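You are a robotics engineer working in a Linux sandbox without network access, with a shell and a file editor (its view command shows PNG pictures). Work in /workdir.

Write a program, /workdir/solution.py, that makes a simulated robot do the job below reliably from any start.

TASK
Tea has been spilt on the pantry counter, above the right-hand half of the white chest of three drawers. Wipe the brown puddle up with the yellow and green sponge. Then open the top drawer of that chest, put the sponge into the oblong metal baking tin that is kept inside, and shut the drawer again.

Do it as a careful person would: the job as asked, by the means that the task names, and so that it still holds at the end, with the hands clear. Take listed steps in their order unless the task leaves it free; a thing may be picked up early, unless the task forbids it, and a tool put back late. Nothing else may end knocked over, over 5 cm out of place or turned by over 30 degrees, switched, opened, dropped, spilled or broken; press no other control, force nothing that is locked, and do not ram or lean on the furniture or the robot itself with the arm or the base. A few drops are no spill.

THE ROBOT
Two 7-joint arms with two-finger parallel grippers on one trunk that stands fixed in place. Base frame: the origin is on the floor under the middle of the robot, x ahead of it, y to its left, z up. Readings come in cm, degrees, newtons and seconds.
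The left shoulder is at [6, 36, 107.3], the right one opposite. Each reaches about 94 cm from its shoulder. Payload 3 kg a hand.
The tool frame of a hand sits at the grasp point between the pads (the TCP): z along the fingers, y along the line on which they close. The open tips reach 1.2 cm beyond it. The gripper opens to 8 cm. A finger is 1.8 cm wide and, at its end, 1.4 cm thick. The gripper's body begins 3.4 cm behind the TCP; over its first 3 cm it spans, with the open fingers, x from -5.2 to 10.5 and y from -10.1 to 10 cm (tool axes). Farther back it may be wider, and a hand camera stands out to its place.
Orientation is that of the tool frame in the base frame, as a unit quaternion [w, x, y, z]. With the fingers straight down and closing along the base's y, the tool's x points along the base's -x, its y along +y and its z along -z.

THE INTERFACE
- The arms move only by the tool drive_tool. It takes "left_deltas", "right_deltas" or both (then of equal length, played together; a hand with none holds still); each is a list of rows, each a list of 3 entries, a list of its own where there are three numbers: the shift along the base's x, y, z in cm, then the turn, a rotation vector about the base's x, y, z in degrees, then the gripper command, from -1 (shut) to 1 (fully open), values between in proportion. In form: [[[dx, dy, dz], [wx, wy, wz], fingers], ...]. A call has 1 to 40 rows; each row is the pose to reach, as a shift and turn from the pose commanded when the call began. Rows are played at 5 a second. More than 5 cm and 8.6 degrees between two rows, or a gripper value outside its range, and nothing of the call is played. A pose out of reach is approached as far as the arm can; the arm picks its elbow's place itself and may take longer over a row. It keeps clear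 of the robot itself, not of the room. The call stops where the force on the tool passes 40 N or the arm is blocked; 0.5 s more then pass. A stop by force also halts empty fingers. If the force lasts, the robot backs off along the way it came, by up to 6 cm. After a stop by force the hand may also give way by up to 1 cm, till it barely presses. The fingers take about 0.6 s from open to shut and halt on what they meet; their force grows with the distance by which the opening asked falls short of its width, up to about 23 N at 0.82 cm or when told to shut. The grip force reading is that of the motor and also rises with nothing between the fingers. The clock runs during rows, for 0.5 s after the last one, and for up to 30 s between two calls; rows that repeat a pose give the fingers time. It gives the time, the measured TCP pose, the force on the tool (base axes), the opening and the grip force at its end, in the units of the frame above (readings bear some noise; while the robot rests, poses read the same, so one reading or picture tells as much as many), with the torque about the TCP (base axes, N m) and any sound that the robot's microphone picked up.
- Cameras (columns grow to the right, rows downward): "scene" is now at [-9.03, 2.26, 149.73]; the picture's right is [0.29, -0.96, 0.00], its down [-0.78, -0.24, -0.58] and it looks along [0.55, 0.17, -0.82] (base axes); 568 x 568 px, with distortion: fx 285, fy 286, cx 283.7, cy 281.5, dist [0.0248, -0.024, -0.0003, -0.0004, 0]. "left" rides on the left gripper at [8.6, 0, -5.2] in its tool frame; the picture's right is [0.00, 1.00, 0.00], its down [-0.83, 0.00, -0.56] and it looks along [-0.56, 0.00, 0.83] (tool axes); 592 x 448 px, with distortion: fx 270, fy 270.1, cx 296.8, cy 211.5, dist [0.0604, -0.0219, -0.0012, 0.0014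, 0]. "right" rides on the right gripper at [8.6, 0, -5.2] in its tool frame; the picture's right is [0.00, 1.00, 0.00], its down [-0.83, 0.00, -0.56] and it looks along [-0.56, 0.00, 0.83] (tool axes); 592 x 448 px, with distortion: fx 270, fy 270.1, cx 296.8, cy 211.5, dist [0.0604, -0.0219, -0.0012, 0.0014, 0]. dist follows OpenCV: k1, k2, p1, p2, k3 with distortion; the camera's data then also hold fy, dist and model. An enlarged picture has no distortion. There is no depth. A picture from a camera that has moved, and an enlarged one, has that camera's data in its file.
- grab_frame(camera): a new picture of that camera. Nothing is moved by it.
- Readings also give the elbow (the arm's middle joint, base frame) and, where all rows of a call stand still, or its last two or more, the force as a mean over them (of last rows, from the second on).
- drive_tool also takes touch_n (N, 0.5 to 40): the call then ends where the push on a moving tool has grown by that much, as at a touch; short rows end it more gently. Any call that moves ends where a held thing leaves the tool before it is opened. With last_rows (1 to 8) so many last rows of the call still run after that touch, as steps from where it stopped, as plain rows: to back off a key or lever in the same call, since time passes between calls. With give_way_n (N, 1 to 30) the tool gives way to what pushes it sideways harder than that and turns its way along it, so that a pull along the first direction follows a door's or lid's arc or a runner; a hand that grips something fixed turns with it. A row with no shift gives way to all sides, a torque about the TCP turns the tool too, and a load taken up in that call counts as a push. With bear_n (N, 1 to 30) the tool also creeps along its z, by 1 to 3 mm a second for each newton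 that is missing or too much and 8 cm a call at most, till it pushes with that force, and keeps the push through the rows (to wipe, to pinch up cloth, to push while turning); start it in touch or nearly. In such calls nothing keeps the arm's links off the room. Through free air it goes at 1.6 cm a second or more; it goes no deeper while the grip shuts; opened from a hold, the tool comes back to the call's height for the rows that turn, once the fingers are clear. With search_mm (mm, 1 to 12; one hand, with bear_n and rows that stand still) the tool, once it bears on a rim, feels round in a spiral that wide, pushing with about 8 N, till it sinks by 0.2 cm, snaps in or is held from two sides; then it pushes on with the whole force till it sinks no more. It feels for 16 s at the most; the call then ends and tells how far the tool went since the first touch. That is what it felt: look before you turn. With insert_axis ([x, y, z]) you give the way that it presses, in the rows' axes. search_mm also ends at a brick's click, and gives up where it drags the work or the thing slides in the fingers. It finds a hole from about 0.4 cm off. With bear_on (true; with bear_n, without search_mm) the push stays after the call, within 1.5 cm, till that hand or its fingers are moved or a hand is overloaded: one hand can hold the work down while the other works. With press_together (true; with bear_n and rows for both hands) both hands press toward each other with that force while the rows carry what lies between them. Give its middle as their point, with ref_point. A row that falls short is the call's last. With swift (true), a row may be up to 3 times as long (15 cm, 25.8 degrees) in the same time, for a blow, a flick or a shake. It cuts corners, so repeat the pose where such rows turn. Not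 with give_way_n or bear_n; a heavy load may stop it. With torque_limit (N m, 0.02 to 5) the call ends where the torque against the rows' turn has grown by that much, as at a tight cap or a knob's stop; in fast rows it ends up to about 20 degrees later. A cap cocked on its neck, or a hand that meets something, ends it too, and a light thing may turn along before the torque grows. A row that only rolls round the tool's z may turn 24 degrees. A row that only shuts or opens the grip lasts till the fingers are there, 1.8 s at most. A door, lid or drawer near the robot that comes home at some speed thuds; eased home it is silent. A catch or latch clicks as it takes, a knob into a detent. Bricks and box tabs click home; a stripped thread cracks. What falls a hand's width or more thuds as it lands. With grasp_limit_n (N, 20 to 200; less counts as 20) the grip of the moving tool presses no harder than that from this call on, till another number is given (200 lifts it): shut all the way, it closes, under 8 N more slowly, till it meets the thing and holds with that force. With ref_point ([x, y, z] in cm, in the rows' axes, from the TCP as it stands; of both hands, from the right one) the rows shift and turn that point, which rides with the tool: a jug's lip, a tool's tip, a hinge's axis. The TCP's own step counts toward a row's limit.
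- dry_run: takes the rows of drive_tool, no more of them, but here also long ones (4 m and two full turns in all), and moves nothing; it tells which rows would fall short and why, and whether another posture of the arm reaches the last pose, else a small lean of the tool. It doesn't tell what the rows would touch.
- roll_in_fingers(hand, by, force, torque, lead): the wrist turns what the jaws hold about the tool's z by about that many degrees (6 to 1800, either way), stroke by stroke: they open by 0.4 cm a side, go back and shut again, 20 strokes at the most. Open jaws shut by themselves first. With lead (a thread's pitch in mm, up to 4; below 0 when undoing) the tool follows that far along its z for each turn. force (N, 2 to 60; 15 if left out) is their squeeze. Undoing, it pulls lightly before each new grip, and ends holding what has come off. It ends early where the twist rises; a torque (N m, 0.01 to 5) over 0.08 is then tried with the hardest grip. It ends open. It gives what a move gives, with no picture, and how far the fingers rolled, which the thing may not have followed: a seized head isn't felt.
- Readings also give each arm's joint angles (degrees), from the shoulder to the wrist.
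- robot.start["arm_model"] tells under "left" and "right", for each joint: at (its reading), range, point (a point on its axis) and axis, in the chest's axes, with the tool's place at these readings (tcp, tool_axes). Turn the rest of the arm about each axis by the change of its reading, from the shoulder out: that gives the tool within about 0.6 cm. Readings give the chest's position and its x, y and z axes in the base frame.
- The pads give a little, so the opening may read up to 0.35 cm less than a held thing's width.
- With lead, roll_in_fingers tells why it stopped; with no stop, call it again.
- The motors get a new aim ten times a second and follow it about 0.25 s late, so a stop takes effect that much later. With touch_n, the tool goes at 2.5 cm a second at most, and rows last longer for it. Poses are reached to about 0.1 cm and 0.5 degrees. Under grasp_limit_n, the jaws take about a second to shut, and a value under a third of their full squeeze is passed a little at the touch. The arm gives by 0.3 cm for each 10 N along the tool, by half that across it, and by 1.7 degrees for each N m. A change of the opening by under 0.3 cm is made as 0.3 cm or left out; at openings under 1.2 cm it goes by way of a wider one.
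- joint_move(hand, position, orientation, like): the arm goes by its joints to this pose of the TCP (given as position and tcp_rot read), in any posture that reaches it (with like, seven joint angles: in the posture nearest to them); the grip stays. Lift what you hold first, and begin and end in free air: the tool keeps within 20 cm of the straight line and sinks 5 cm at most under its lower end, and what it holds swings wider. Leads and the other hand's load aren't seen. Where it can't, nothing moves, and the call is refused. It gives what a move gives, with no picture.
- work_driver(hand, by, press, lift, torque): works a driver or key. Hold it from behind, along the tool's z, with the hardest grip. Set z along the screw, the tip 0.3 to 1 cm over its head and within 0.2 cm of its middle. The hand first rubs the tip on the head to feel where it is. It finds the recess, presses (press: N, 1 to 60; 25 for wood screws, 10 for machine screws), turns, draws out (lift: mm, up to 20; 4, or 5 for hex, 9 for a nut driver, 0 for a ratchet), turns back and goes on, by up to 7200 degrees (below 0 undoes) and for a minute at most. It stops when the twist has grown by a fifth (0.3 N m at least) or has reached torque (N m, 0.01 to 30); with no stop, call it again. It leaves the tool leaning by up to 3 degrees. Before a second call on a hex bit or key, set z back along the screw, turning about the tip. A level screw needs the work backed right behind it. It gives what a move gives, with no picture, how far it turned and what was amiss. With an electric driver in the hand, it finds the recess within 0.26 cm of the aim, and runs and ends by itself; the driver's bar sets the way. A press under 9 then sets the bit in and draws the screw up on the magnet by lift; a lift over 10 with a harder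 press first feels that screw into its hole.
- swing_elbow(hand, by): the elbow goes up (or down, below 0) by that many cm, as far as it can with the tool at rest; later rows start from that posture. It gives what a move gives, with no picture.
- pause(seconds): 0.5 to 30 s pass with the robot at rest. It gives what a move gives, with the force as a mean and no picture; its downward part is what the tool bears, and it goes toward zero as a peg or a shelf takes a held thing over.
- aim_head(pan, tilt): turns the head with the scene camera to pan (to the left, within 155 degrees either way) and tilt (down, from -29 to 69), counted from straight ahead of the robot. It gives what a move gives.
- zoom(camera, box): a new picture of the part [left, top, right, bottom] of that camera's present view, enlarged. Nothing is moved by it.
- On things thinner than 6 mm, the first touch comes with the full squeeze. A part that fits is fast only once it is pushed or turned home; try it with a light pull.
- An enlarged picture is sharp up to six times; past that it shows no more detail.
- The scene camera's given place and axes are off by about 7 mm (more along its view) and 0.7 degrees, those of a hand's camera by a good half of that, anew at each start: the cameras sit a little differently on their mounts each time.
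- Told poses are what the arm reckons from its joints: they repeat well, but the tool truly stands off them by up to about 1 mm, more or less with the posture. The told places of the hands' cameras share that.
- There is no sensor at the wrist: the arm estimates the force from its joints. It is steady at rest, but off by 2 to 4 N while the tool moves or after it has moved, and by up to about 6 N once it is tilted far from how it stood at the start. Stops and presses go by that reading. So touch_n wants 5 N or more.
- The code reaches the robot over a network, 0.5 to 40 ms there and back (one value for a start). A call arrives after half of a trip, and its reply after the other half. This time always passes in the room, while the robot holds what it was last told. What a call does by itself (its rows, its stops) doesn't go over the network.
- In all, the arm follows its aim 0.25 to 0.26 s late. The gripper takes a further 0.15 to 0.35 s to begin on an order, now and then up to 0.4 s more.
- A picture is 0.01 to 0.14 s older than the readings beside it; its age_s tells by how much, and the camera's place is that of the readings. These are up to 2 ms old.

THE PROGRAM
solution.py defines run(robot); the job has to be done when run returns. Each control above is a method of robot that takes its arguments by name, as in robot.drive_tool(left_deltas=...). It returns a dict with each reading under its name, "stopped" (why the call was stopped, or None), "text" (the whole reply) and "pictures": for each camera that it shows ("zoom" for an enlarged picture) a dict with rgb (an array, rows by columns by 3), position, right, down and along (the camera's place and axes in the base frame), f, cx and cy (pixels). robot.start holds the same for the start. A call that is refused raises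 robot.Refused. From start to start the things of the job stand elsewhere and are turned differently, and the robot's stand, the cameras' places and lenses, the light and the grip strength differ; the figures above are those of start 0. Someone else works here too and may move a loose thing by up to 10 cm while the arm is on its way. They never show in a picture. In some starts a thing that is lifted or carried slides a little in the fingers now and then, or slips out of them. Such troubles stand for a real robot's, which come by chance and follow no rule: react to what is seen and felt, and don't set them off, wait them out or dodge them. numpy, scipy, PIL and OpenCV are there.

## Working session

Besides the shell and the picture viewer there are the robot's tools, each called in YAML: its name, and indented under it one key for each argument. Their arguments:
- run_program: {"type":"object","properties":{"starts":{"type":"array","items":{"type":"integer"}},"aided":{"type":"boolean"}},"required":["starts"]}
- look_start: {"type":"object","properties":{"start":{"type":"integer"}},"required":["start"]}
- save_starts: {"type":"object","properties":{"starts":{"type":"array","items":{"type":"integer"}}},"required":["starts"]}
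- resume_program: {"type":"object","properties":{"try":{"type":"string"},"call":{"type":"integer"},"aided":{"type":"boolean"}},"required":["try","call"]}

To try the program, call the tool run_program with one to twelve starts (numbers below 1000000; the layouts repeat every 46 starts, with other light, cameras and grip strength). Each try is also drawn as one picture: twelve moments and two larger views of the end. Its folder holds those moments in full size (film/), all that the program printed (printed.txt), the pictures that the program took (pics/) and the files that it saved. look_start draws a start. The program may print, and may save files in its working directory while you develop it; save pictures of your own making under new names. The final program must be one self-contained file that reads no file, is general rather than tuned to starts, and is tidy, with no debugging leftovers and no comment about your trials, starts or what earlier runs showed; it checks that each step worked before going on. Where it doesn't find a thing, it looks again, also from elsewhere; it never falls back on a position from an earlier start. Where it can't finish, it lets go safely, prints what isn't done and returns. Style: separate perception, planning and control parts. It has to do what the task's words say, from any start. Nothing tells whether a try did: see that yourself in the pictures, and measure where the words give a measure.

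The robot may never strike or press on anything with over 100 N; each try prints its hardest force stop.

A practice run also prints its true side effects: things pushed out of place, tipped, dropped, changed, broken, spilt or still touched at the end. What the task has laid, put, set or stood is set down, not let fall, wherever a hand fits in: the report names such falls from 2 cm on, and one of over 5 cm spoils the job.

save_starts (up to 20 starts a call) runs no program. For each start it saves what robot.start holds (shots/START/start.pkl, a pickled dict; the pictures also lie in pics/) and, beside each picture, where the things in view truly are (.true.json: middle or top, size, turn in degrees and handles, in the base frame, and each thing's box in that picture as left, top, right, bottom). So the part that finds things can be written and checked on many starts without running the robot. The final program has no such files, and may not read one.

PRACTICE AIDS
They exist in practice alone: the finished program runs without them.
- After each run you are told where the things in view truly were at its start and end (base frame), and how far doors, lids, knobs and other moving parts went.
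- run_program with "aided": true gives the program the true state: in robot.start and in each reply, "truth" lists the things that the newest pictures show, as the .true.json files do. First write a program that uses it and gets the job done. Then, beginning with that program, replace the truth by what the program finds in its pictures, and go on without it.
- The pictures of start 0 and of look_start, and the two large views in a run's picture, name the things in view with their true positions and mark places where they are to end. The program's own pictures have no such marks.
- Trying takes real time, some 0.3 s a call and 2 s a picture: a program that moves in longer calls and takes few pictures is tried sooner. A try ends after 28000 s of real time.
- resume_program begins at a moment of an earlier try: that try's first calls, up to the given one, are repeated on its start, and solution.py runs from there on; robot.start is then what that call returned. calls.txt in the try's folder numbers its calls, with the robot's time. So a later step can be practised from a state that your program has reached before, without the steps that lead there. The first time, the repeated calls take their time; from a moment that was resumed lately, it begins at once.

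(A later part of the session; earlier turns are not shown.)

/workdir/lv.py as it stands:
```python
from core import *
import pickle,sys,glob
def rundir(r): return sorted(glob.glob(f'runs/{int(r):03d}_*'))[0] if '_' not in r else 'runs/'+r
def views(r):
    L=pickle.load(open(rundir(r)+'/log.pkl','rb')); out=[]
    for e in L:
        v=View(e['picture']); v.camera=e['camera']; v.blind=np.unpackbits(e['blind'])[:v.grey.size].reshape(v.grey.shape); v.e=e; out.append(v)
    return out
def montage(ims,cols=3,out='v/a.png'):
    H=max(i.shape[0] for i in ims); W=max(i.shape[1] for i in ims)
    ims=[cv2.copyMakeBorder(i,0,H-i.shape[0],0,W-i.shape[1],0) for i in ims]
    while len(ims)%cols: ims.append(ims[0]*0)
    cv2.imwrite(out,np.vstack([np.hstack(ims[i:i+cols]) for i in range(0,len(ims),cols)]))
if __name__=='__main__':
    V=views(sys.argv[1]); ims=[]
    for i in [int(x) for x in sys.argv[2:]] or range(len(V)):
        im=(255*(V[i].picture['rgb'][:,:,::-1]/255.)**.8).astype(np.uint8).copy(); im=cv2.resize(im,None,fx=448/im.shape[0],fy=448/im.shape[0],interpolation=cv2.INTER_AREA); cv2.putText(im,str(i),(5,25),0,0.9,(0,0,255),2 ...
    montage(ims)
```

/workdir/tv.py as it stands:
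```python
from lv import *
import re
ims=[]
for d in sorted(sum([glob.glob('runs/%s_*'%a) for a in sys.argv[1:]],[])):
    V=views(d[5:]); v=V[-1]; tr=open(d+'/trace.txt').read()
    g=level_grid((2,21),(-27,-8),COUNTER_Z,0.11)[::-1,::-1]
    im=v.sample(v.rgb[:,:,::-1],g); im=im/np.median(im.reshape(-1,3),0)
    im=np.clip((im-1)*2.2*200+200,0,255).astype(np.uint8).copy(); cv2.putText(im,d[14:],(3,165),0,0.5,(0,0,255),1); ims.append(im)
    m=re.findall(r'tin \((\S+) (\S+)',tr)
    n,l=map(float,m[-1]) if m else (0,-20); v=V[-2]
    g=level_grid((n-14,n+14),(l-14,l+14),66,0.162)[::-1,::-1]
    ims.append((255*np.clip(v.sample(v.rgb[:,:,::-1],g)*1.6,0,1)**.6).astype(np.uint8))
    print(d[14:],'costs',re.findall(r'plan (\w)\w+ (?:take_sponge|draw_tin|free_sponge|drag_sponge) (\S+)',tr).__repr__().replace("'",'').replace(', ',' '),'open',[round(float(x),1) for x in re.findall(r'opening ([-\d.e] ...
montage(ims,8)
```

run_program:
  starts: [1845,1895,1943,1990,2039,2087,2134,2184,2233,2280,2327,2376]

```text
start 1845: the program ran to its end; ended at 301 s after 112 calls; force stops 0; side effects: none; picture: runs/040_start1845/film.png
truly, at the start (base frame, cm): sponge middle [69.8, 18.0, 89.1]; top pantry drawer middle [74.5, 25.3, 67.0], slid to 0.0 (shut 0.0, open 29.6); loaf pan middle [96.4, 16.1, 64.4], turned -135.0 degrees; chai tea box middle [51.2, 48.4, 90.3], turned -136.0 degrees; black tea box middle [57.9, 41.7, 90.3], turned -130.0 degrees; wooden tray middle [63.1, 44.0, 90.4], turned -135.0 degrees; mint tea box middle [58.8, 56.0, 90.3], turned -139.0 degrees; lemon tea box middle [65.5, 49.3, 90.3], turned -133.0 degrees
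truly, at the end (base frame, cm): sponge middle [93.8, 18.6, 63.4]; top pantry drawer middle [74.5, 25.3, 67.0], slid to 0.0 (shut 0.0, open 29.6); loaf pan middle [96.4, 16.1, 64.4], turned -135.0 degrees; chai tea box middle [51.2, 48.4, 90.3], turned -136.0 degrees; black tea box middle [57.9, 41.7, 90.3], turned -130.0 degrees; mint tea box middle [58.8, 56.0, 90.3], turned -139.0 degrees; wooden tray middle [63.1, 44.0, 90.4], turned -135.0 degrees; microwave timer dial middle [68.1, -61.9, 101.2], turned to 0.0 degrees (shut 0.0, open 180.0); lemon tea box middle [65.5, 49.3, 90.3], turned -133.0 degrees
truly, parts that move: top pantry drawer slides from 0 (shut) to 296 (open) mm: 0 at the start, 0 to 290.3 on the way, 0 at the end; microwave timer dial turns from 0 (shut) to 180 (open) degrees: 0 at the start, 0 to 0 on the way, 0 at the end; microwave stop button slides from 0 (shut) to 3 (open) mm: -0 at the start, -0 to -0 on the way, -0 at the end; microwave start button slides from 0 (shut) to 3 (open) mm: -0 at the start, -0 to -0 on the way, -0 at the end; microwave door turns from 0 (shut) to 95 (open) degrees: 0 at the start, 0 to 0 on the way, 0 at the end; kettle switch turns from 0 (shut) to 14 (open) degrees: 0 at the start, 0 to 0 on the way, 0 at the end; kettle lid turns from 0 (shut) to 82 (open) degrees: -0 at the start, -0 to -0 on the way, -0 at the end; rice cooker cook button slides from 0 (shut) to 3 (open) mm: -0 at the start, -0 to -0 on the way, -0 at the end
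Done.

start 1895: the program ran to its end; ended at 305 s after 115 calls; force stops 0; side effects: none; picture: runs/040_start1895/film.png
truly, at the start (base frame, cm): sponge middle [72.9, 15.2, 89.1]; top pantry drawer middle [74.5, 25.2, 67.0], slid to 0.0 (shut 0.0, open 29.6); loaf pan middle [96.4, 16.1, 64.4], turned -135.0 degrees; black tea box middle [57.9, 41.6, 90.3], turned -130.0 degrees; chai tea box middle [51.2, 48.4, 90.3], turned -136.0 degrees; wooden tray middle [63.1, 44.0, 90.4], turned -135.0 degrees; lemon tea box middle [65.5, 49.3, 90.3], turned -133.0 degrees; mint tea box middle [58.8, 56.0, 90.3], turned -139.0 degrees; microwave door middle [84.4, -48.3, 98.7], turned to 0.0 degrees (shut 0.0, open 95.0); kettle switch middle [82.8, 27.2, 91.3], turned to 0.0 degrees (shut 0.0, open 14.0); toaster browning dial middle [99.8, -27.1, 91.3], turned to 100.0 degrees (shut 0.0, open 250.0); toaster cancel button middle [102.5, -21.7, 91.3], slid to -0.0 (shut 0.0, open 0.2)
truly, at the end (base frame, cm): sponge middle [93.8, 18.6, 63.4]; top pantry drawer middle [74.5, 25.2, 67.0], slid to 0.0 (shut 0.0, open 29.6); loaf pan middle [96.4, 16.1, 64.4], turned -135.0 degrees; chai tea box middle [51.2, 48.4, 90.3], turned -136.0 degrees; black tea box middle [57.9, 41.6, 90.3], turned -130.0 degrees; mint tea box middle [58.8, 56.0, 90.3], turned -139.0 degrees; wooden tray middle [63.1, 44.0, 90.4], turned -135.0 degrees; microwave timer dial middle [68.1, -61.9, 101.2], turned to 0.0 degrees (shut 0.0, open 180.0); lemon tea box middle [65.5, 49.3, 90.3], turned -133.0 degrees; microwave start button middle [67.4, -63.7, 94.9], slid to -0.0 (shut 0.0, open 0.3)
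truly, parts that move: top pantry drawer slides from 0 (shut) to 296 (open) mm: 0 at the start, 0 to 290.4 on the way, 0 at the end; microwave door turns from 0 (shut) to 95 (open) degrees: 0 at the start, 0 to 0 on the way, 0 at the end; kettle switch turns from 0 (shut) to 14 (open) degrees: 0 at the start, 0 to 0 on the way, 0 at the end; toaster browning dial turns from 0 (shut) to 250 (open) degrees: 100 at the start, 100 to 100 on the way, 100 at the end; toaster cancel button slides from 0 (shut) to 2 (open) mm: -0 at the start, -0 to -0 on the way, -0 at the end; kettle lid turns from 0 (shut) to 82 (open) degrees: -0 at the start, -0 to -0 on the way, -0 at the end; rice cooker cook button slides from 0 (shut) to 3 (open) mm: -0 at the start, -0 to -0 on the way, -0 at the end; rice cooker stop button slides from 0 (shut) to 3 (open) mm: -0 at the start, -0 to -0 on the way, -0 at the end
Done.

start 1943: the program ran to its end; ended at 305 s after 110 calls; force stops 0; side effects: none; picture: runs/040_start1943/film.png
truly, at the start (base frame, cm): sponge middle [72.9, 14.9, 89.1]; top pantry drawer middle [74.5, 25.2, 67.0], slid to 0.0 (shut 0.0, open 29.6); loaf pan middle [96.4, 16.1, 64.4], turned -135.0 degrees; black tea box middle [57.9, 41.6, 90.3], turned -130.0 degrees; chai tea box middle [51.2, 48.4, 90.3], turned -136.0 degrees; wooden tray middle [63.1, 44.0, 90.4], turned -135.0 degrees; lemon tea box middle [65.5, 49.3, 90.3], turned -133.0 degrees; mint tea box middle [58.8, 56.0, 90.3], turned -139.0 degrees
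truly, at the end (base frame, cm): sponge middle [95.4, 17.1, 63.4]; top pantry drawer middle [74.5, 25.2, 67.0], slid to 0.0 (shut 0.0, open 29.6); loaf pan middle [96.4, 16.1, 64.4], turned -135.0 degrees; chai tea box middle [51.2, 48.4, 90.3], turned -136.0 degrees; black tea box middle [57.9, 41.6, 90.3], turned -130.0 degrees; wooden tray middle [63.1, 44.0, 90.4], turned -135.0 degrees; mint tea box middle [58.8, 56.0, 90.3], turned -139.0 degrees; lemon tea box middle [65.5, 49.3, 90.3], turned -133.0 degrees; microwave timer dial middle [68.1, -61.9, 101.2], turned to 0.0 degrees (shut 0.0, open 180.0)
truly, parts that move: top pantry drawer slides from 0 (shut) to 296 (open) mm: 0 at the start, 0 to 290.6 on the way, 0 at the end; microwave door turns from 0 (shut) to 95 (open) degrees: 0 at the start, 0 to 0 on the way, 0 at the end; kettle switch turns from 0 (shut) to 14 (open) degrees: 0 at the start, 0 to 0 on the way, 0 at the end; kettle lid turns from 0 (shut) to 82 (open) degrees: -0 at the start, -0 to -0 on the way, -0 at the end; rice cooker cook button slides from 0 (shut) to 3 (open) mm: -0 at the start, -0 to -0 on the way, -0 at the end; toaster cancel button slides from 0 (shut) to 2 (open) mm: -0 at the start, -0 to -0 on the way, -0 at the end; toaster browning dial turns from 0 (shut) to 250 (open) degrees: 100 at the start, 100 to 100 on the way, 100 at the end; rice cooker stop button slides from 0 (shut) to 3 (open) mm: -0 at the start, -0 to -0 on the way, -0 at the end
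Done.

start 1990: the program ran to its end; ended at 351 s after 125 calls; force stops 0; side effects: none; picture: runs/040_start1990/film.png
truly, at the start (base frame, cm): sponge middle [72.4, 15.3, 89.1]; top pantry drawer middle [74.5, 25.2, 67.0], slid to 0.0 (shut 0.0, open 29.6); loaf pan middle [96.4, 16.1, 64.4], turned -135.0 degrees; black tea box middle [57.9, 41.6, 90.3], turned -130.0 degrees; chai tea box middle [51.2, 48.4, 90.3], turned -136.0 degrees; wooden tray middle [63.1, 44.0, 90.4], turned -135.0 degrees; lemon tea box middle [65.5, 49.3, 90.3], turned -133.0 degrees; mint tea box middle [58.8, 56.0, 90.3], turned -139.0 degrees; kettle switch middle [82.8, 27.2, 91.3], turned to 0.0 degrees (shut 0.0, open 14.0); microwave door middle [84.4, -48.3, 98.7], turned to 0.0 degrees (shut 0.0, open 95.0); kettle lid middle [93.3, 24.0, 109.0], turned to -0.0 degrees (shut 0.0, open 82.0); toaster browning dial middle [99.8, -27.1, 91.3], turned to 100.0 degrees (shut 0.0, open 250.0); kettle middle [91.3, 22.0, 98.9], turned -135.0 degrees; toaster cancel button middle [102.5, -21.7, 91.3], slid to -0.0 (shut 0.0, open 0.2)
truly, at the end (base frame, cm): sponge middle [94.5, 18.1, 63.4]; top pantry drawer middle [74.5, 25.2, 67.0], slid to 0.0 (shut 0.0, open 29.6); loaf pan middle [96.4, 16.1, 64.4], turned -135.0 degrees; chai tea box middle [51.2, 48.4, 90.3], turned -136.0 degrees; black tea box middle [57.9, 41.6, 90.3], turned -130.0 degrees; wooden tray middle [63.1, 44.0, 90.4], turned -135.0 degrees; mint tea box middle [58.8, 56.0, 90.3], turned -139.0 degrees; lemon tea box middle [65.5, 49.3, 90.3], turned -133.0 degrees; microwave timer dial middle [68.1, -61.9, 101.2], turned to 0.0 degrees (shut 0.0, open 180.0)
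truly, parts that move: top pantry drawer slides from 0 (shut) to 296 (open) mm: 0 at the start, 0 to 290.2 on the way, 0 at the end; kettle switch turns from 0 (shut) to 14 (open) degrees: 0 at the start, 0 to 0 on the way, 0 at the end; microwave door turns from 0 (shut) to 95 (open) degrees: 0 at the start, 0 to 0 on the way, 0 at the end; kettle lid turns from 0 (shut) to 82 (open) degrees: -0 at the start, -0 to -0 on the way, -0 at the end; toaster browning dial turns from 0 (shut) to 250 (open) degrees: 100 at the start, 100 to 100 on the way, 100 at the end; toaster cancel button slides from 0 (shut) to 2 (open) mm: -0 at the start, -0 to -0 on the way, -0 at the end; rice cooker cook button slides from 0 (shut) to 3 (open) mm: -0 at the start, -0 to -0 on the way, -0 at the end; rice cooker stop button slides from 0 (shut) to 3 (open) mm: -0 at the start, -0 to -0 on the way, -0 at the end
Done.

start 2039: the program ran to its end; ended at 278 s after 107 calls; force stops 0; side effects: none; picture: runs/040_start2039/film.png
truly, at the start (base frame, cm): sponge middle [64.6, 22.3, 89.1]; top pantry drawer middle [67.5, 32.3, 67.0], slid to 0.0 (shut 0.0, open 29.6); loaf pan middle [89.4, 23.1, 64.4], turned -135.0 degrees; black tea box middle [50.8, 48.7, 90.3], turned -130.0 degrees; chai tea box middle [44.1, 55.4, 90.3], turned -136.0 degrees; wooden tray middle [56.0, 51.1, 90.4], turned -135.0 degrees; lemon tea box middle [58.5, 56.4, 90.3], turned -133.0 degrees; mint tea box middle [51.8, 63.1, 90.3], turned -139.0 degrees; kettle switch middle [75.7, 34.2, 91.3], turned to 0.0 degrees (shut 0.0, open 14.0)
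truly, at the end (base frame, cm): sponge middle [88.3, 24.5, 63.4]; top pantry drawer middle [67.5, 32.3, 67.0], slid to 0.0 (shut 0.0, open 29.6); loaf pan middle [89.4, 23.1, 64.4], turned -135.0 degrees; chai tea box middle [44.1, 55.4, 90.3], turned -136.0 degrees; black tea box middle [50.8, 48.7, 90.3], turned -130.0 degrees; microwave timer dial middle [61.0, -54.8, 101.2], turned to 0.0 degrees (shut 0.0, open 180.0); wooden tray middle [56.0, 51.1, 90.4], turned -135.0 degrees; microwave start button middle [60.3, -56.6, 94.9], slid to -0.0 (shut 0.0, open 0.3); mint tea box middle [51.8, 63.1, 90.3], turned -139.0 degrees; microwave stop button middle [62.9, -54.0, 94.9], slid to -0.0 (shut 0.0, open 0.3); lemon tea box middle [58.5, 56.4, 90.3], turned -133.0 degrees; slotted wooden block middle [52.8, -72.7, 97.5], turned -139.0 degrees
truly, parts that move: top pantry drawer slides from 0 (shut) to 296 (open) mm: 0 at the start, 0 to 223.2 on the way, 0 at the end; kettle switch turns from 0 (shut) to 14 (open) degrees: 0 at the start, 0 to 0 on the way, 0 at the end; microwave timer dial turns from 0 (shut) to 180 (open) degrees: 0 at the start, 0 to 0 on the way, 0 at the end; microwave start button slides from 0 (shut) to 3 (open) mm: -0 at the start, -0 to -0 on the way, -0 at the end; microwave stop button slides from 0 (shut) to 3 (open) mm: -0 at the start, -0 to -0 on the way, -0 at the end; microwave door turns from 0 (shut) to 95 (open) degrees: 0 at the start, 0 to 0 on the way, 0 at the end; toaster browning dial turns from 0 (shut) to 250 (open) degrees: 100 at the start, 100 to 100 on the way, 100 at the end; toaster cancel button slides from 0 (shut) to 2 (open) mm: -0 at the start, -0 to -0 on the way, -0 at the end
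Done.

start 2087: the program ran to its end; ended at 358 s after 131 calls; force stops 0; side effects: none; picture: runs/040_start2087/film.png
truly, at the start (base frame, cm): sponge middle [73.0, 16.8, 89.1]; top pantry drawer middle [74.5, 25.2, 67.0], slid to 0.0 (shut 0.0, open 29.6); loaf pan middle [96.4, 16.1, 64.4], turned -135.0 degrees; black tea box middle [57.9, 41.6, 90.3], turned -130.0 degrees; chai tea box middle [51.2, 48.4, 90.3], turned -136.0 degrees; wooden tray middle [63.1, 44.0, 90.4], turned -135.0 degrees; lemon tea box middle [65.5, 49.3, 90.3], turned -133.0 degrees; mint tea box middle [58.8, 56.0, 90.3], turned -139.0 degrees
truly, at the end (base frame, cm): sponge middle [95.9, 16.4, 63.4]; top pantry drawer middle [74.5, 25.2, 67.0], slid to 0.0 (shut 0.0, open 29.6); loaf pan middle [96.4, 16.1, 64.4], turned -135.0 degrees; chai tea box middle [51.2, 48.4, 90.3], turned -136.0 degrees; black tea box middle [57.9, 41.6, 90.3], turned -130.0 degrees; wooden tray middle [63.1, 44.0, 90.4], turned -135.0 degrees; mint tea box middle [58.8, 56.0, 90.3], turned -139.0 degrees; lemon tea box middle [65.5, 49.3, 90.3], turned -133.0 degrees; microwave timer dial middle [68.1, -61.9, 101.2], turned to 0.0 degrees (shut 0.0, open 180.0)
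truly, parts that move: top pantry drawer slides from 0 (shut) to 296 (open) mm: 0 at the start, 0 to 289.6 on the way, 0 at the end; microwave timer dial turns from 0 (shut) to 180 (open) degrees: 0 at the start, 0 to 0 on the way, 0 at the end; microwave stop button slides from 0 (shut) to 3 (open) mm: -0 at the start, -0 to -0 on the way, -0 at the end; microwave start button slides from 0 (shut) to 3 (open) mm: -0 at the start, -0 to -0 on the way, -0 at the end; microwave door turns from 0 (shut) to 95 (open) degrees: 0 at the start, 0 to 0 on the way, 0 at the end; toaster browning dial turns from 0 (shut) to 250 (open) degrees: 100 at the start, 100 to 100 on the way, 100 at the end; kettle switch turns from 0 (shut) to 14 (open) degrees: 0 at the start, 0 to 0 on the way, 0 at the end; kettle lid turns from 0 (shut) to 82 (open) degrees: -0 at the start, -0 to -0 on the way, -0 at the end
Done.

start 2134: the program ran to its end; ended at 310 s after 114 calls; force stops 0; side effects: none; picture: runs/040_start2134/film.png
truly, at the start (base frame, cm): sponge middle [72.5, 14.4, 89.1]; top pantry drawer middle [74.5, 25.2, 67.0], slid to 0.0 (shut 0.0, open 29.6); loaf pan middle [96.4, 16.1, 64.4], turned -135.0 degrees; black tea box middle [57.9, 41.6, 90.3], turned -130.0 degrees; chai tea box middle [51.2, 48.4, 90.3], turned -136.0 degrees; wooden tray middle [63.1, 44.0, 90.4], turned -135.0 degrees; lemon tea box middle [65.5, 49.3, 90.3], turned -133.0 degrees; mint tea box middle [58.8, 56.0, 90.3], turned -139.0 degrees
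truly, at the end (base frame, cm): sponge middle [95.0, 17.6, 63.4]; top pantry drawer middle [74.5, 25.2, 67.0], slid to 0.0 (shut 0.0, open 29.6); loaf pan middle [96.4, 16.1, 64.4], turned -135.0 degrees; chai tea box middle [51.2, 48.4, 90.3], turned -136.0 degrees; black tea box middle [57.9, 41.6, 90.3], turned -130.0 degrees; mint tea box middle [58.8, 56.0, 90.3], turned -139.0 degrees; wooden tray middle [63.1, 44.0, 90.4], turned -135.0 degrees; microwave timer dial middle [68.1, -61.9, 101.2], turned to 0.0 degrees (shut 0.0, open 180.0); lemon tea box middle [65.5, 49.3, 90.3], turned -133.0 degrees
truly, parts that move: top pantry drawer slides from 0 (shut) to 296 (open) mm: 0 at the start, 0 to 289.6 on the way, 0 at the end; microwave timer dial turns from 0 (shut) to 180 (open) degrees: 0 at the start, 0 to 0 on the way, 0 at the end; microwave stop button slides from 0 (shut) to 3 (open) mm: -0 at the start, -0 to -0 on the way, -0 at the end; microwave start button slides from 0 (shut) to 3 (open) mm: -0 at the start, -0 to -0 on the way, -0 at the end; microwave door turns from 0 (shut) to 95 (open) degrees: 0 at the start, 0 to 0 on the way, 0 at the end; kettle switch turns from 0 (shut) to 14 (open) degrees: 0 at the start, 0 to 0 on the way, 0 at the end; kettle lid turns from 0 (shut) to 82 (open) degrees: -0 at the start, -0 to -0 on the way, -0 at the end; rice cooker cook button slides from 0 (shut) to 3 (open) mm: -0 at the start, -0 to -0 on the way, -0 at the end
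Done.

start 2184: the program ran to its end; ended at 317 s after 115 calls; force stops 0; side effects: none; picture: runs/040_start2184/film.png
truly, at the start (base frame, cm): sponge middle [70.6, 15.1, 89.1]; top pantry drawer middle [74.5, 25.3, 67.0], slid to 0.0 (shut 0.0, open 29.6); loaf pan middle [96.4, 16.1, 64.4], turned -135.0 degrees; black tea box middle [57.9, 41.7, 90.3], turned -130.0 degrees; chai tea box middle [51.2, 48.4, 90.3], turned -136.0 degrees; wooden tray middle [63.1, 44.0, 90.4], turned -135.0 degrees; lemon tea box middle [65.5, 49.3, 90.3], turned -133.0 degrees; mint tea box middle [58.8, 56.0, 90.3], turned -139.0 degrees; kettle switch middle [82.8, 27.2, 91.3], turned to 0.0 degrees (shut 0.0, open 14.0); kettle plug middle [91.9, 48.1, 103.0], turned -45.0 degrees; kettle lid middle [93.3, 24.0, 109.0], turned to -0.0 degrees (shut 0.0, open 82.0)
truly, at the end (base frame, cm): sponge middle [94.5, 18.1, 63.4]; top pantry drawer middle [74.5, 25.3, 67.0], slid to 0.0 (shut 0.0, open 29.6); loaf pan middle [96.4, 16.1, 64.4], turned -135.0 degrees; chai tea box middle [51.2, 48.4, 90.3], turned -136.0 degrees; black tea box middle [57.9, 41.7, 90.3], turned -130.0 degrees; mint tea box middle [58.8, 56.0, 90.3], turned -139.0 degrees; wooden tray middle [63.1, 44.0, 90.4], turned -135.0 degrees; lemon tea box middle [65.5, 49.3, 90.3], turned -133.0 degrees; microwave timer dial middle [68.1, -61.9, 101.2], turned to 0.0 degrees (shut 0.0, open 180.0)
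truly, parts that move: top pantry drawer slides from 0 (shut) to 296 (open) mm: 0 at the start, 0 to 290.4 on the way, 0 at the end; kettle switch turns from 0 (shut) to 14 (open) degrees: 0 at the start, 0 to 0 on the way, 0 at the end; kettle lid turns from 0 (shut) to 82 (open) degrees: -0 at the start, -0 to -0 on the way, -0 at the end; microwave door turns from 0 (shut) to 95 (open) degrees: 0 at the start, 0 to 0 on the way, 0 at the end; microwave stop button slides from 0 (shut) to 3 (open) mm: -0 at the start, -0 to -0 on the way, -0 at the end; rice cooker cook button slides from 0 (shut) to 3 (open) mm: -0 at the start, -0 to -0 on the way, -0 at the end; toaster cancel button slides from 0 (shut) to 2 (open) mm: -0 at the start, -0 to -0 on the way, -0 at the end; toaster browning dial turns from 0 (shut) to 250 (open) degrees: 100 at the start, 100 to 100 on the way, 100 at the end
Done.

start 2233: the program ran to its end; ended at 310 s after 112 calls; force stops 0; side effects: none; picture: runs/040_start2233/film.png
truly, at the start (base frame, cm): sponge middle [73.4, 14.4, 89.1]; top pantry drawer middle [74.5, 25.3, 67.0], slid to 0.0 (shut 0.0, open 29.6); loaf pan middle [96.4, 16.1, 64.4], turned -135.0 degrees; black tea box middle [57.9, 41.7, 90.3], turned -130.0 degrees; chai tea box middle [51.2, 48.4, 90.3], turned -136.0 degrees; wooden tray middle [63.1, 44.0, 90.4], turned -135.0 degrees; lemon tea box middle [65.5, 49.3, 90.3], turned -133.0 degrees; mint tea box middle [58.8, 56.0, 90.3], turned -139.0 degrees; kettle switch middle [82.8, 27.2, 91.3], turned to 0.0 degrees (shut 0.0, open 14.0); microwave door middle [84.4, -48.3, 98.7], turned to 0.0 degrees (shut 0.0, open 95.0); toaster browning dial middle [99.8, -27.1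, 91.3], turned to 100.0 degrees (shut 0.0, open 250.0); toaster cancel button middle [102.5, -21.7, 91.3], slid to -0.0 (shut 0.0, open 0.2); kettle plug middle [91.9, 48.1, 103.0], turned -45.0 degrees; kettle lid middle [93.3, 24.0, 109.0], turned to -0.0 degrees (shut 0.0, open 82.0); kettle middle [91.3, 22.0, 98.9], turned -135.0 degrees
truly, at the end (base frame, cm): sponge middle [95.4, 17.2, 63.4]; top pantry drawer middle [74.5, 25.3, 67.0], slid to 0.0 (shut 0.0, open 29.6); loaf pan middle [96.4, 16.1, 64.4], turned -135.0 degrees; chai tea box middle [51.2, 48.4, 90.3], turned -136.0 degrees; black tea box middle [57.9, 41.7, 90.3], turned -130.0 degrees; mint tea box middle [58.8, 56.0, 90.3], turned -139.0 degrees; wooden tray middle [63.1, 44.0, 90.4], turned -135.0 degrees; microwave timer dial middle [68.1, -61.9, 101.2], turned to 0.0 degrees (shut 0.0, open 180.0); lemon tea box middle [65.5, 49.3, 90.3], turned -133.0 degrees; microwave start button middle [67.4, -63.7, 94.9], slid to -0.0 (shut 0.0, open 0.3)
truly, parts that move: top pantry drawer slides from 0 (shut) to 296 (open) mm: 0 at the start, 0 to 290.2 on the way, 0 at the end; kettle switch turns from 0 (shut) to 14 (open) degrees: 0 at the start, 0 to 0 on the way, 0 at the end; microwave door turns from 0 (shut) to 95 (open) degrees: 0 at the start, 0 to 0 on the way, 0 at the end; toaster browning dial turns from 0 (shut) to 250 (open) degrees: 100 at the start, 100 to 100 on the way, 100 at the end; toaster cancel button slides from 0 (shut) to 2 (open) mm: -0 at the start, -0 to -0 on the way, -0 at the end; kettle lid turns from 0 (shut) to 82 (open) degrees: -0 at the start, -0 to -0 on the way, -0 at the end; microwave timer dial turns from 0 (shut) to 180 (open) degrees: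 0 at the start, 0 to 0 on the way, 0 at the end; microwave stop button slides from 0 (shut) to 3 (open) mm: -0 at the start, -0 to -0 on the way, -0 at the end
Done.

start 2280: the program ran to its end; ended at 307 s after 114 calls; force stops 0; side effects: none; picture: runs/040_start2280/film.png
truly, at the start (base frame, cm): sponge middle [64.0, 23.7, 89.1]; top pantry drawer middle [67.5, 32.3, 67.0], slid to 0.0 (shut 0.0, open 29.6); loaf pan middle [89.4, 23.1, 64.4], turned -135.0 degrees; black tea box middle [50.8, 48.7, 90.3], turned -130.0 degrees; chai tea box middle [44.1, 55.4, 90.3], turned -136.0 degrees; wooden tray middle [56.0, 51.1, 90.4], turned -135.0 degrees; lemon tea box middle [58.5, 56.4, 90.3], turned -133.0 degrees; mint tea box middle [51.8, 63.1, 90.3], turned -139.0 degrees; kettle switch middle [75.7, 34.2, 91.3], turned to 0.0 degrees (shut 0.0, open 14.0)
truly, at the end (base frame, cm): sponge middle [86.4, 25.6, 63.4]; top pantry drawer middle [67.5, 32.3, 67.0], slid to 0.0 (shut 0.0, open 29.6); loaf pan middle [89.4, 23.1, 64.4], turned -135.0 degrees; chai tea box middle [44.1, 55.4, 90.3], turned -136.0 degrees; black tea box middle [50.8, 48.7, 90.3], turned -130.0 degrees; microwave timer dial middle [61.0, -54.8, 101.2], turned to 0.0 degrees (shut 0.0, open 180.0); wooden tray middle [56.0, 51.1, 90.4], turned -135.0 degrees; microwave start button middle [60.3, -56.6, 94.9], slid to -0.0 (shut 0.0, open 0.3); mint tea box middle [51.8, 63.1, 90.3], turned -139.0 degrees; microwave stop button middle [62.9, -54.0, 94.9], slid to -0.0 (shut 0.0, open 0.3); lemon tea box middle [58.5, 56.4, 90.3], turned -133.0 degrees; slotted wooden block middle [52.8, -72.7, 97.5], turned -139.0 degrees
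truly, parts that move: top pantry drawer slides from 0 (shut) to 296 (open) mm: 0 at the start, 0 to 219.1 on the way, 0 at the end; kettle switch turns from 0 (shut) to 14 (open) degrees: 0 at the start, 0 to 0 on the way, 0 at the end; microwave timer dial turns from 0 (shut) to 180 (open) degrees: 0 at the start, 0 to 0 on the way, 0 at the end; microwave door turns from 0 (shut) to 95 (open) degrees: 0 at the start, 0 to 0 on the way, 0 at the end; microwave stop button slides from 0 (shut) to 3 (open) mm: -0 at the start, -0 to -0 on the way, -0 at the end; microwave start button slides from 0 (shut) to 3 (open) mm: -0 at the start, -0 to -0 on the way, -0 at the end; kettle lid turns from 0 (shut) to 82 (open) degrees: -0 at the start, -0 to -0 on the way, -0 at the end; rice cooker cook button slides from 0 (shut) to 3 (open) mm: -0 at the start, -0 to -0 on the way, -0 at the end
Done.

start 2327: the program ran to its end; ended at 308 s after 116 calls; force stops 0; side effects: none; picture: runs/040_start2327/film.png
truly, at the start (base frame, cm): sponge middle [64.6, 23.3, 89.1]; top pantry drawer middle [67.5, 32.3, 67.0], slid to 0.0 (shut 0.0, open 29.6); loaf pan middle [89.4, 23.1, 64.4], turned -135.0 degrees; black tea box middle [50.8, 48.7, 90.3], turned -130.0 degrees; chai tea box middle [44.1, 55.4, 90.3], turned -136.0 degrees; wooden tray middle [56.0, 51.1, 90.4], turned -135.0 degrees; lemon tea box middle [58.5, 56.4, 90.3], turned -133.0 degrees; mint tea box middle [51.8, 63.1, 90.3], turned -139.0 degrees; kettle switch middle [75.7, 34.2, 91.3], turned to 0.0 degrees (shut 0.0, open 14.0); kettle plug middle [84.9, 55.2, 103.0], turned -45.0 degrees; kettle lid middle [86.3, 31.0, 109.0], turned to -0.0 degrees (shut 0.0,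 open 82.0)
truly, at the end (base frame, cm): sponge middle [88.6, 23.6, 63.4]; top pantry drawer middle [67.5, 32.3, 67.0], slid to 0.0 (shut 0.0, open 29.6); loaf pan middle [89.4, 23.1, 64.4], turned -135.0 degrees; chai tea box middle [44.1, 55.4, 90.3], turned -136.0 degrees; black tea box middle [50.8, 48.7, 90.3], turned -130.0 degrees; microwave timer dial middle [61.0, -54.8, 101.2], turned to 0.0 degrees (shut 0.0, open 180.0); wooden tray middle [56.0, 51.1, 90.4], turned -135.0 degrees; microwave start button middle [60.3, -56.6, 94.9], slid to -0.0 (shut 0.0, open 0.3); mint tea box middle [51.8, 63.1, 90.3], turned -139.0 degrees; microwave stop button middle [62.9, -54.0, 94.9], slid to -0.0 (shut 0.0, open 0.3); lemon tea box middle [58.5, 56.4, 90.3], turned -133.0 degrees; slotted wooden block middle [52.8, -72.7, 97.5], turned -139.0 degrees
truly, parts that move: top pantry drawer slides from 0 (shut) to 296 (open) mm: 0 at the start, 0 to 225.9 on the way, 0 at the end; kettle switch turns from 0 (shut) to 14 (open) degrees: 0 at the start, 0 to 0 on the way, 0 at the end; kettle lid turns from 0 (shut) to 82 (open) degrees: -0 at the start, -0 to -0 on the way, -0 at the end; microwave start button slides from 0 (shut) to 3 (open) mm: -0 at the start, -0 to -0 on the way, -0 at the end; microwave stop button slides from 0 (shut) to 3 (open) mm: -0 at the start, -0 to -0 on the way, -0 at the end; microwave timer dial turns from 0 (shut) to 180 (open) degrees: 0 at the start, 0 to 0 on the way, 0 at the end; microwave door turns from 0 (shut) to 95 (open) degrees: 0 at the start, 0 to 0 on the way, 0 at the end; rice cooker cook button slides from 0 (shut) to 3 (open) mm: -0 at the start, -0 to -0 on the way, -0 at the end
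Done.

start 2376: the program ran to its end; ended at 306 s after 111 calls; force stops 0; side effects: none; picture: runs/040_start2376/film.png
truly, at the start (base frame, cm): sponge middle [66.4, 23.3, 89.1]; top pantry drawer middle [67.5, 32.3, 67.0], slid to 0.0 (shut 0.0, open 29.6); loaf pan middle [89.4, 23.1, 64.4], turned -135.0 degrees; black tea box middle [50.8, 48.7, 90.3], turned -130.0 degrees; chai tea box middle [44.1, 55.4, 90.3], turned -136.0 degrees; wooden tray middle [56.0, 51.1, 90.4], turned -135.0 degrees; lemon tea box middle [58.5, 56.4, 90.3], turned -133.0 degrees; mint tea box middle [51.8, 63.1, 90.3], turned -139.0 degrees; kettle lid middle [86.3, 31.0, 109.0], turned to -0.0 degrees (shut 0.0, open 82.0); kettle switch middle [75.7, 34.2, 91.3], turned to 0.0 degrees (shut 0.0, open 14.0); kettle middle [84.3, 29.1, 98.9], turned -135.0 degrees
truly, at the end (base frame, cm): sponge middle [88.7, 23.5, 63.4]; top pantry drawer middle [67.5, 32.3, 67.0], slid to 0.0 (shut 0.0, open 29.6); loaf pan middle [89.4, 23.1, 64.4], turned -135.0 degrees; chai tea box middle [44.1, 55.4, 90.3], turned -136.0 degrees; black tea box middle [50.8, 48.7, 90.3], turned -130.0 degrees; microwave timer dial middle [61.0, -54.8, 101.2], turned to 0.0 degrees (shut 0.0, open 180.0); wooden tray middle [56.0, 51.1, 90.4], turned -135.0 degrees; microwave start button middle [60.3, -56.6, 94.9], slid to -0.0 (shut 0.0, open 0.3); mint tea box middle [51.8, 63.1, 90.3], turned -139.0 degrees; microwave stop button middle [62.9, -54.0, 94.9], slid to -0.0 (shut 0.0, open 0.3); lemon tea box middle [58.5, 56.4, 90.3], turned -133.0 degrees; slotted wooden block middle [52.8, -72.7, 97.5], turned -139.0 degrees
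truly, parts that move: top pantry drawer slides from 0 (shut) to 296 (open) mm: 0 at the start, 0 to 218.2 on the way, 0 at the end; kettle lid turns from 0 (shut) to 82 (open) degrees: -0 at the start, -0 to -0 on the way, -0 at the end; kettle switch turns from 0 (shut) to 14 (open) degrees: 0 at the start, 0 to 0 on the way, 0 at the end; microwave timer dial turns from 0 (shut) to 180 (open) degrees: 0 at the start, 0 to 0 on the way, 0 at the end; microwave door turns from 0 (shut) to 95 (open) degrees: 0 at the start, 0 to 0 on the way, 0 at the end; microwave stop button slides from 0 (shut) to 3 (open) mm: -0 at the start, -0 to -0 on the way, -0 at the end; microwave start button slides from 0 (shut) to 3 (open) mm: -0 at the start, -0 to -0 on the way, -0 at the end; rice cooker cook button slides from 0 (shut) to 3 (open) mm: -0 at the start, -0 to -0 on the way, -0 at the end
Done.
```

```bash
cd /workdir && export OMP_NUM_THREADS=1 && python3 tv.py 040
```

```text
1845 costs [(r 92.9) (l 44.8) (r 9.7)] open [29.0, -0.1]
1895 costs [(r 61.0) (l 36.7) (r 11.1)] open [28.9, -0.1]
1943 costs [(r 81.6) (l 47.5) (r 11.3)] open [29.0, -0.2]
1990 costs [(r None) (l None) (r 28.7) (l 1.4) (l 40.1) (r 77.0) (r 9.3)] open [29.0, -0.1]
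2039 costs [(r 16.3) (r 26.8) (l 26.3)] open [22.1, -0.1]
2087 costs [(r None) (l None) (r None) (l 1.5) (l 49.5) (r 104.6) (r 11.4)] open [29.0, -0.1]
2134 costs [(r 90.4) (l 53.2) (r 9.8)] open [28.9, -0.4]
2184 costs [(r 93.1) (l 47.5) (r 9.7)] open [29.1, 0.0]
2233 costs [(r None) (l 46.6) (r 10.5)] open [29.0, -0.2]
2280 costs [(r 39.5) (l 22.7) (l 35.1) (r 37.1)] open [21.7, 0.0]
2327 costs [(r None) (l 21.1) (l 21.5) (r 25.4)] open [22.5, -0.1]
2376 costs [(r None) (l 99.0) (l 40.5) (r 52.3)] open [21.5, -0.1]
```

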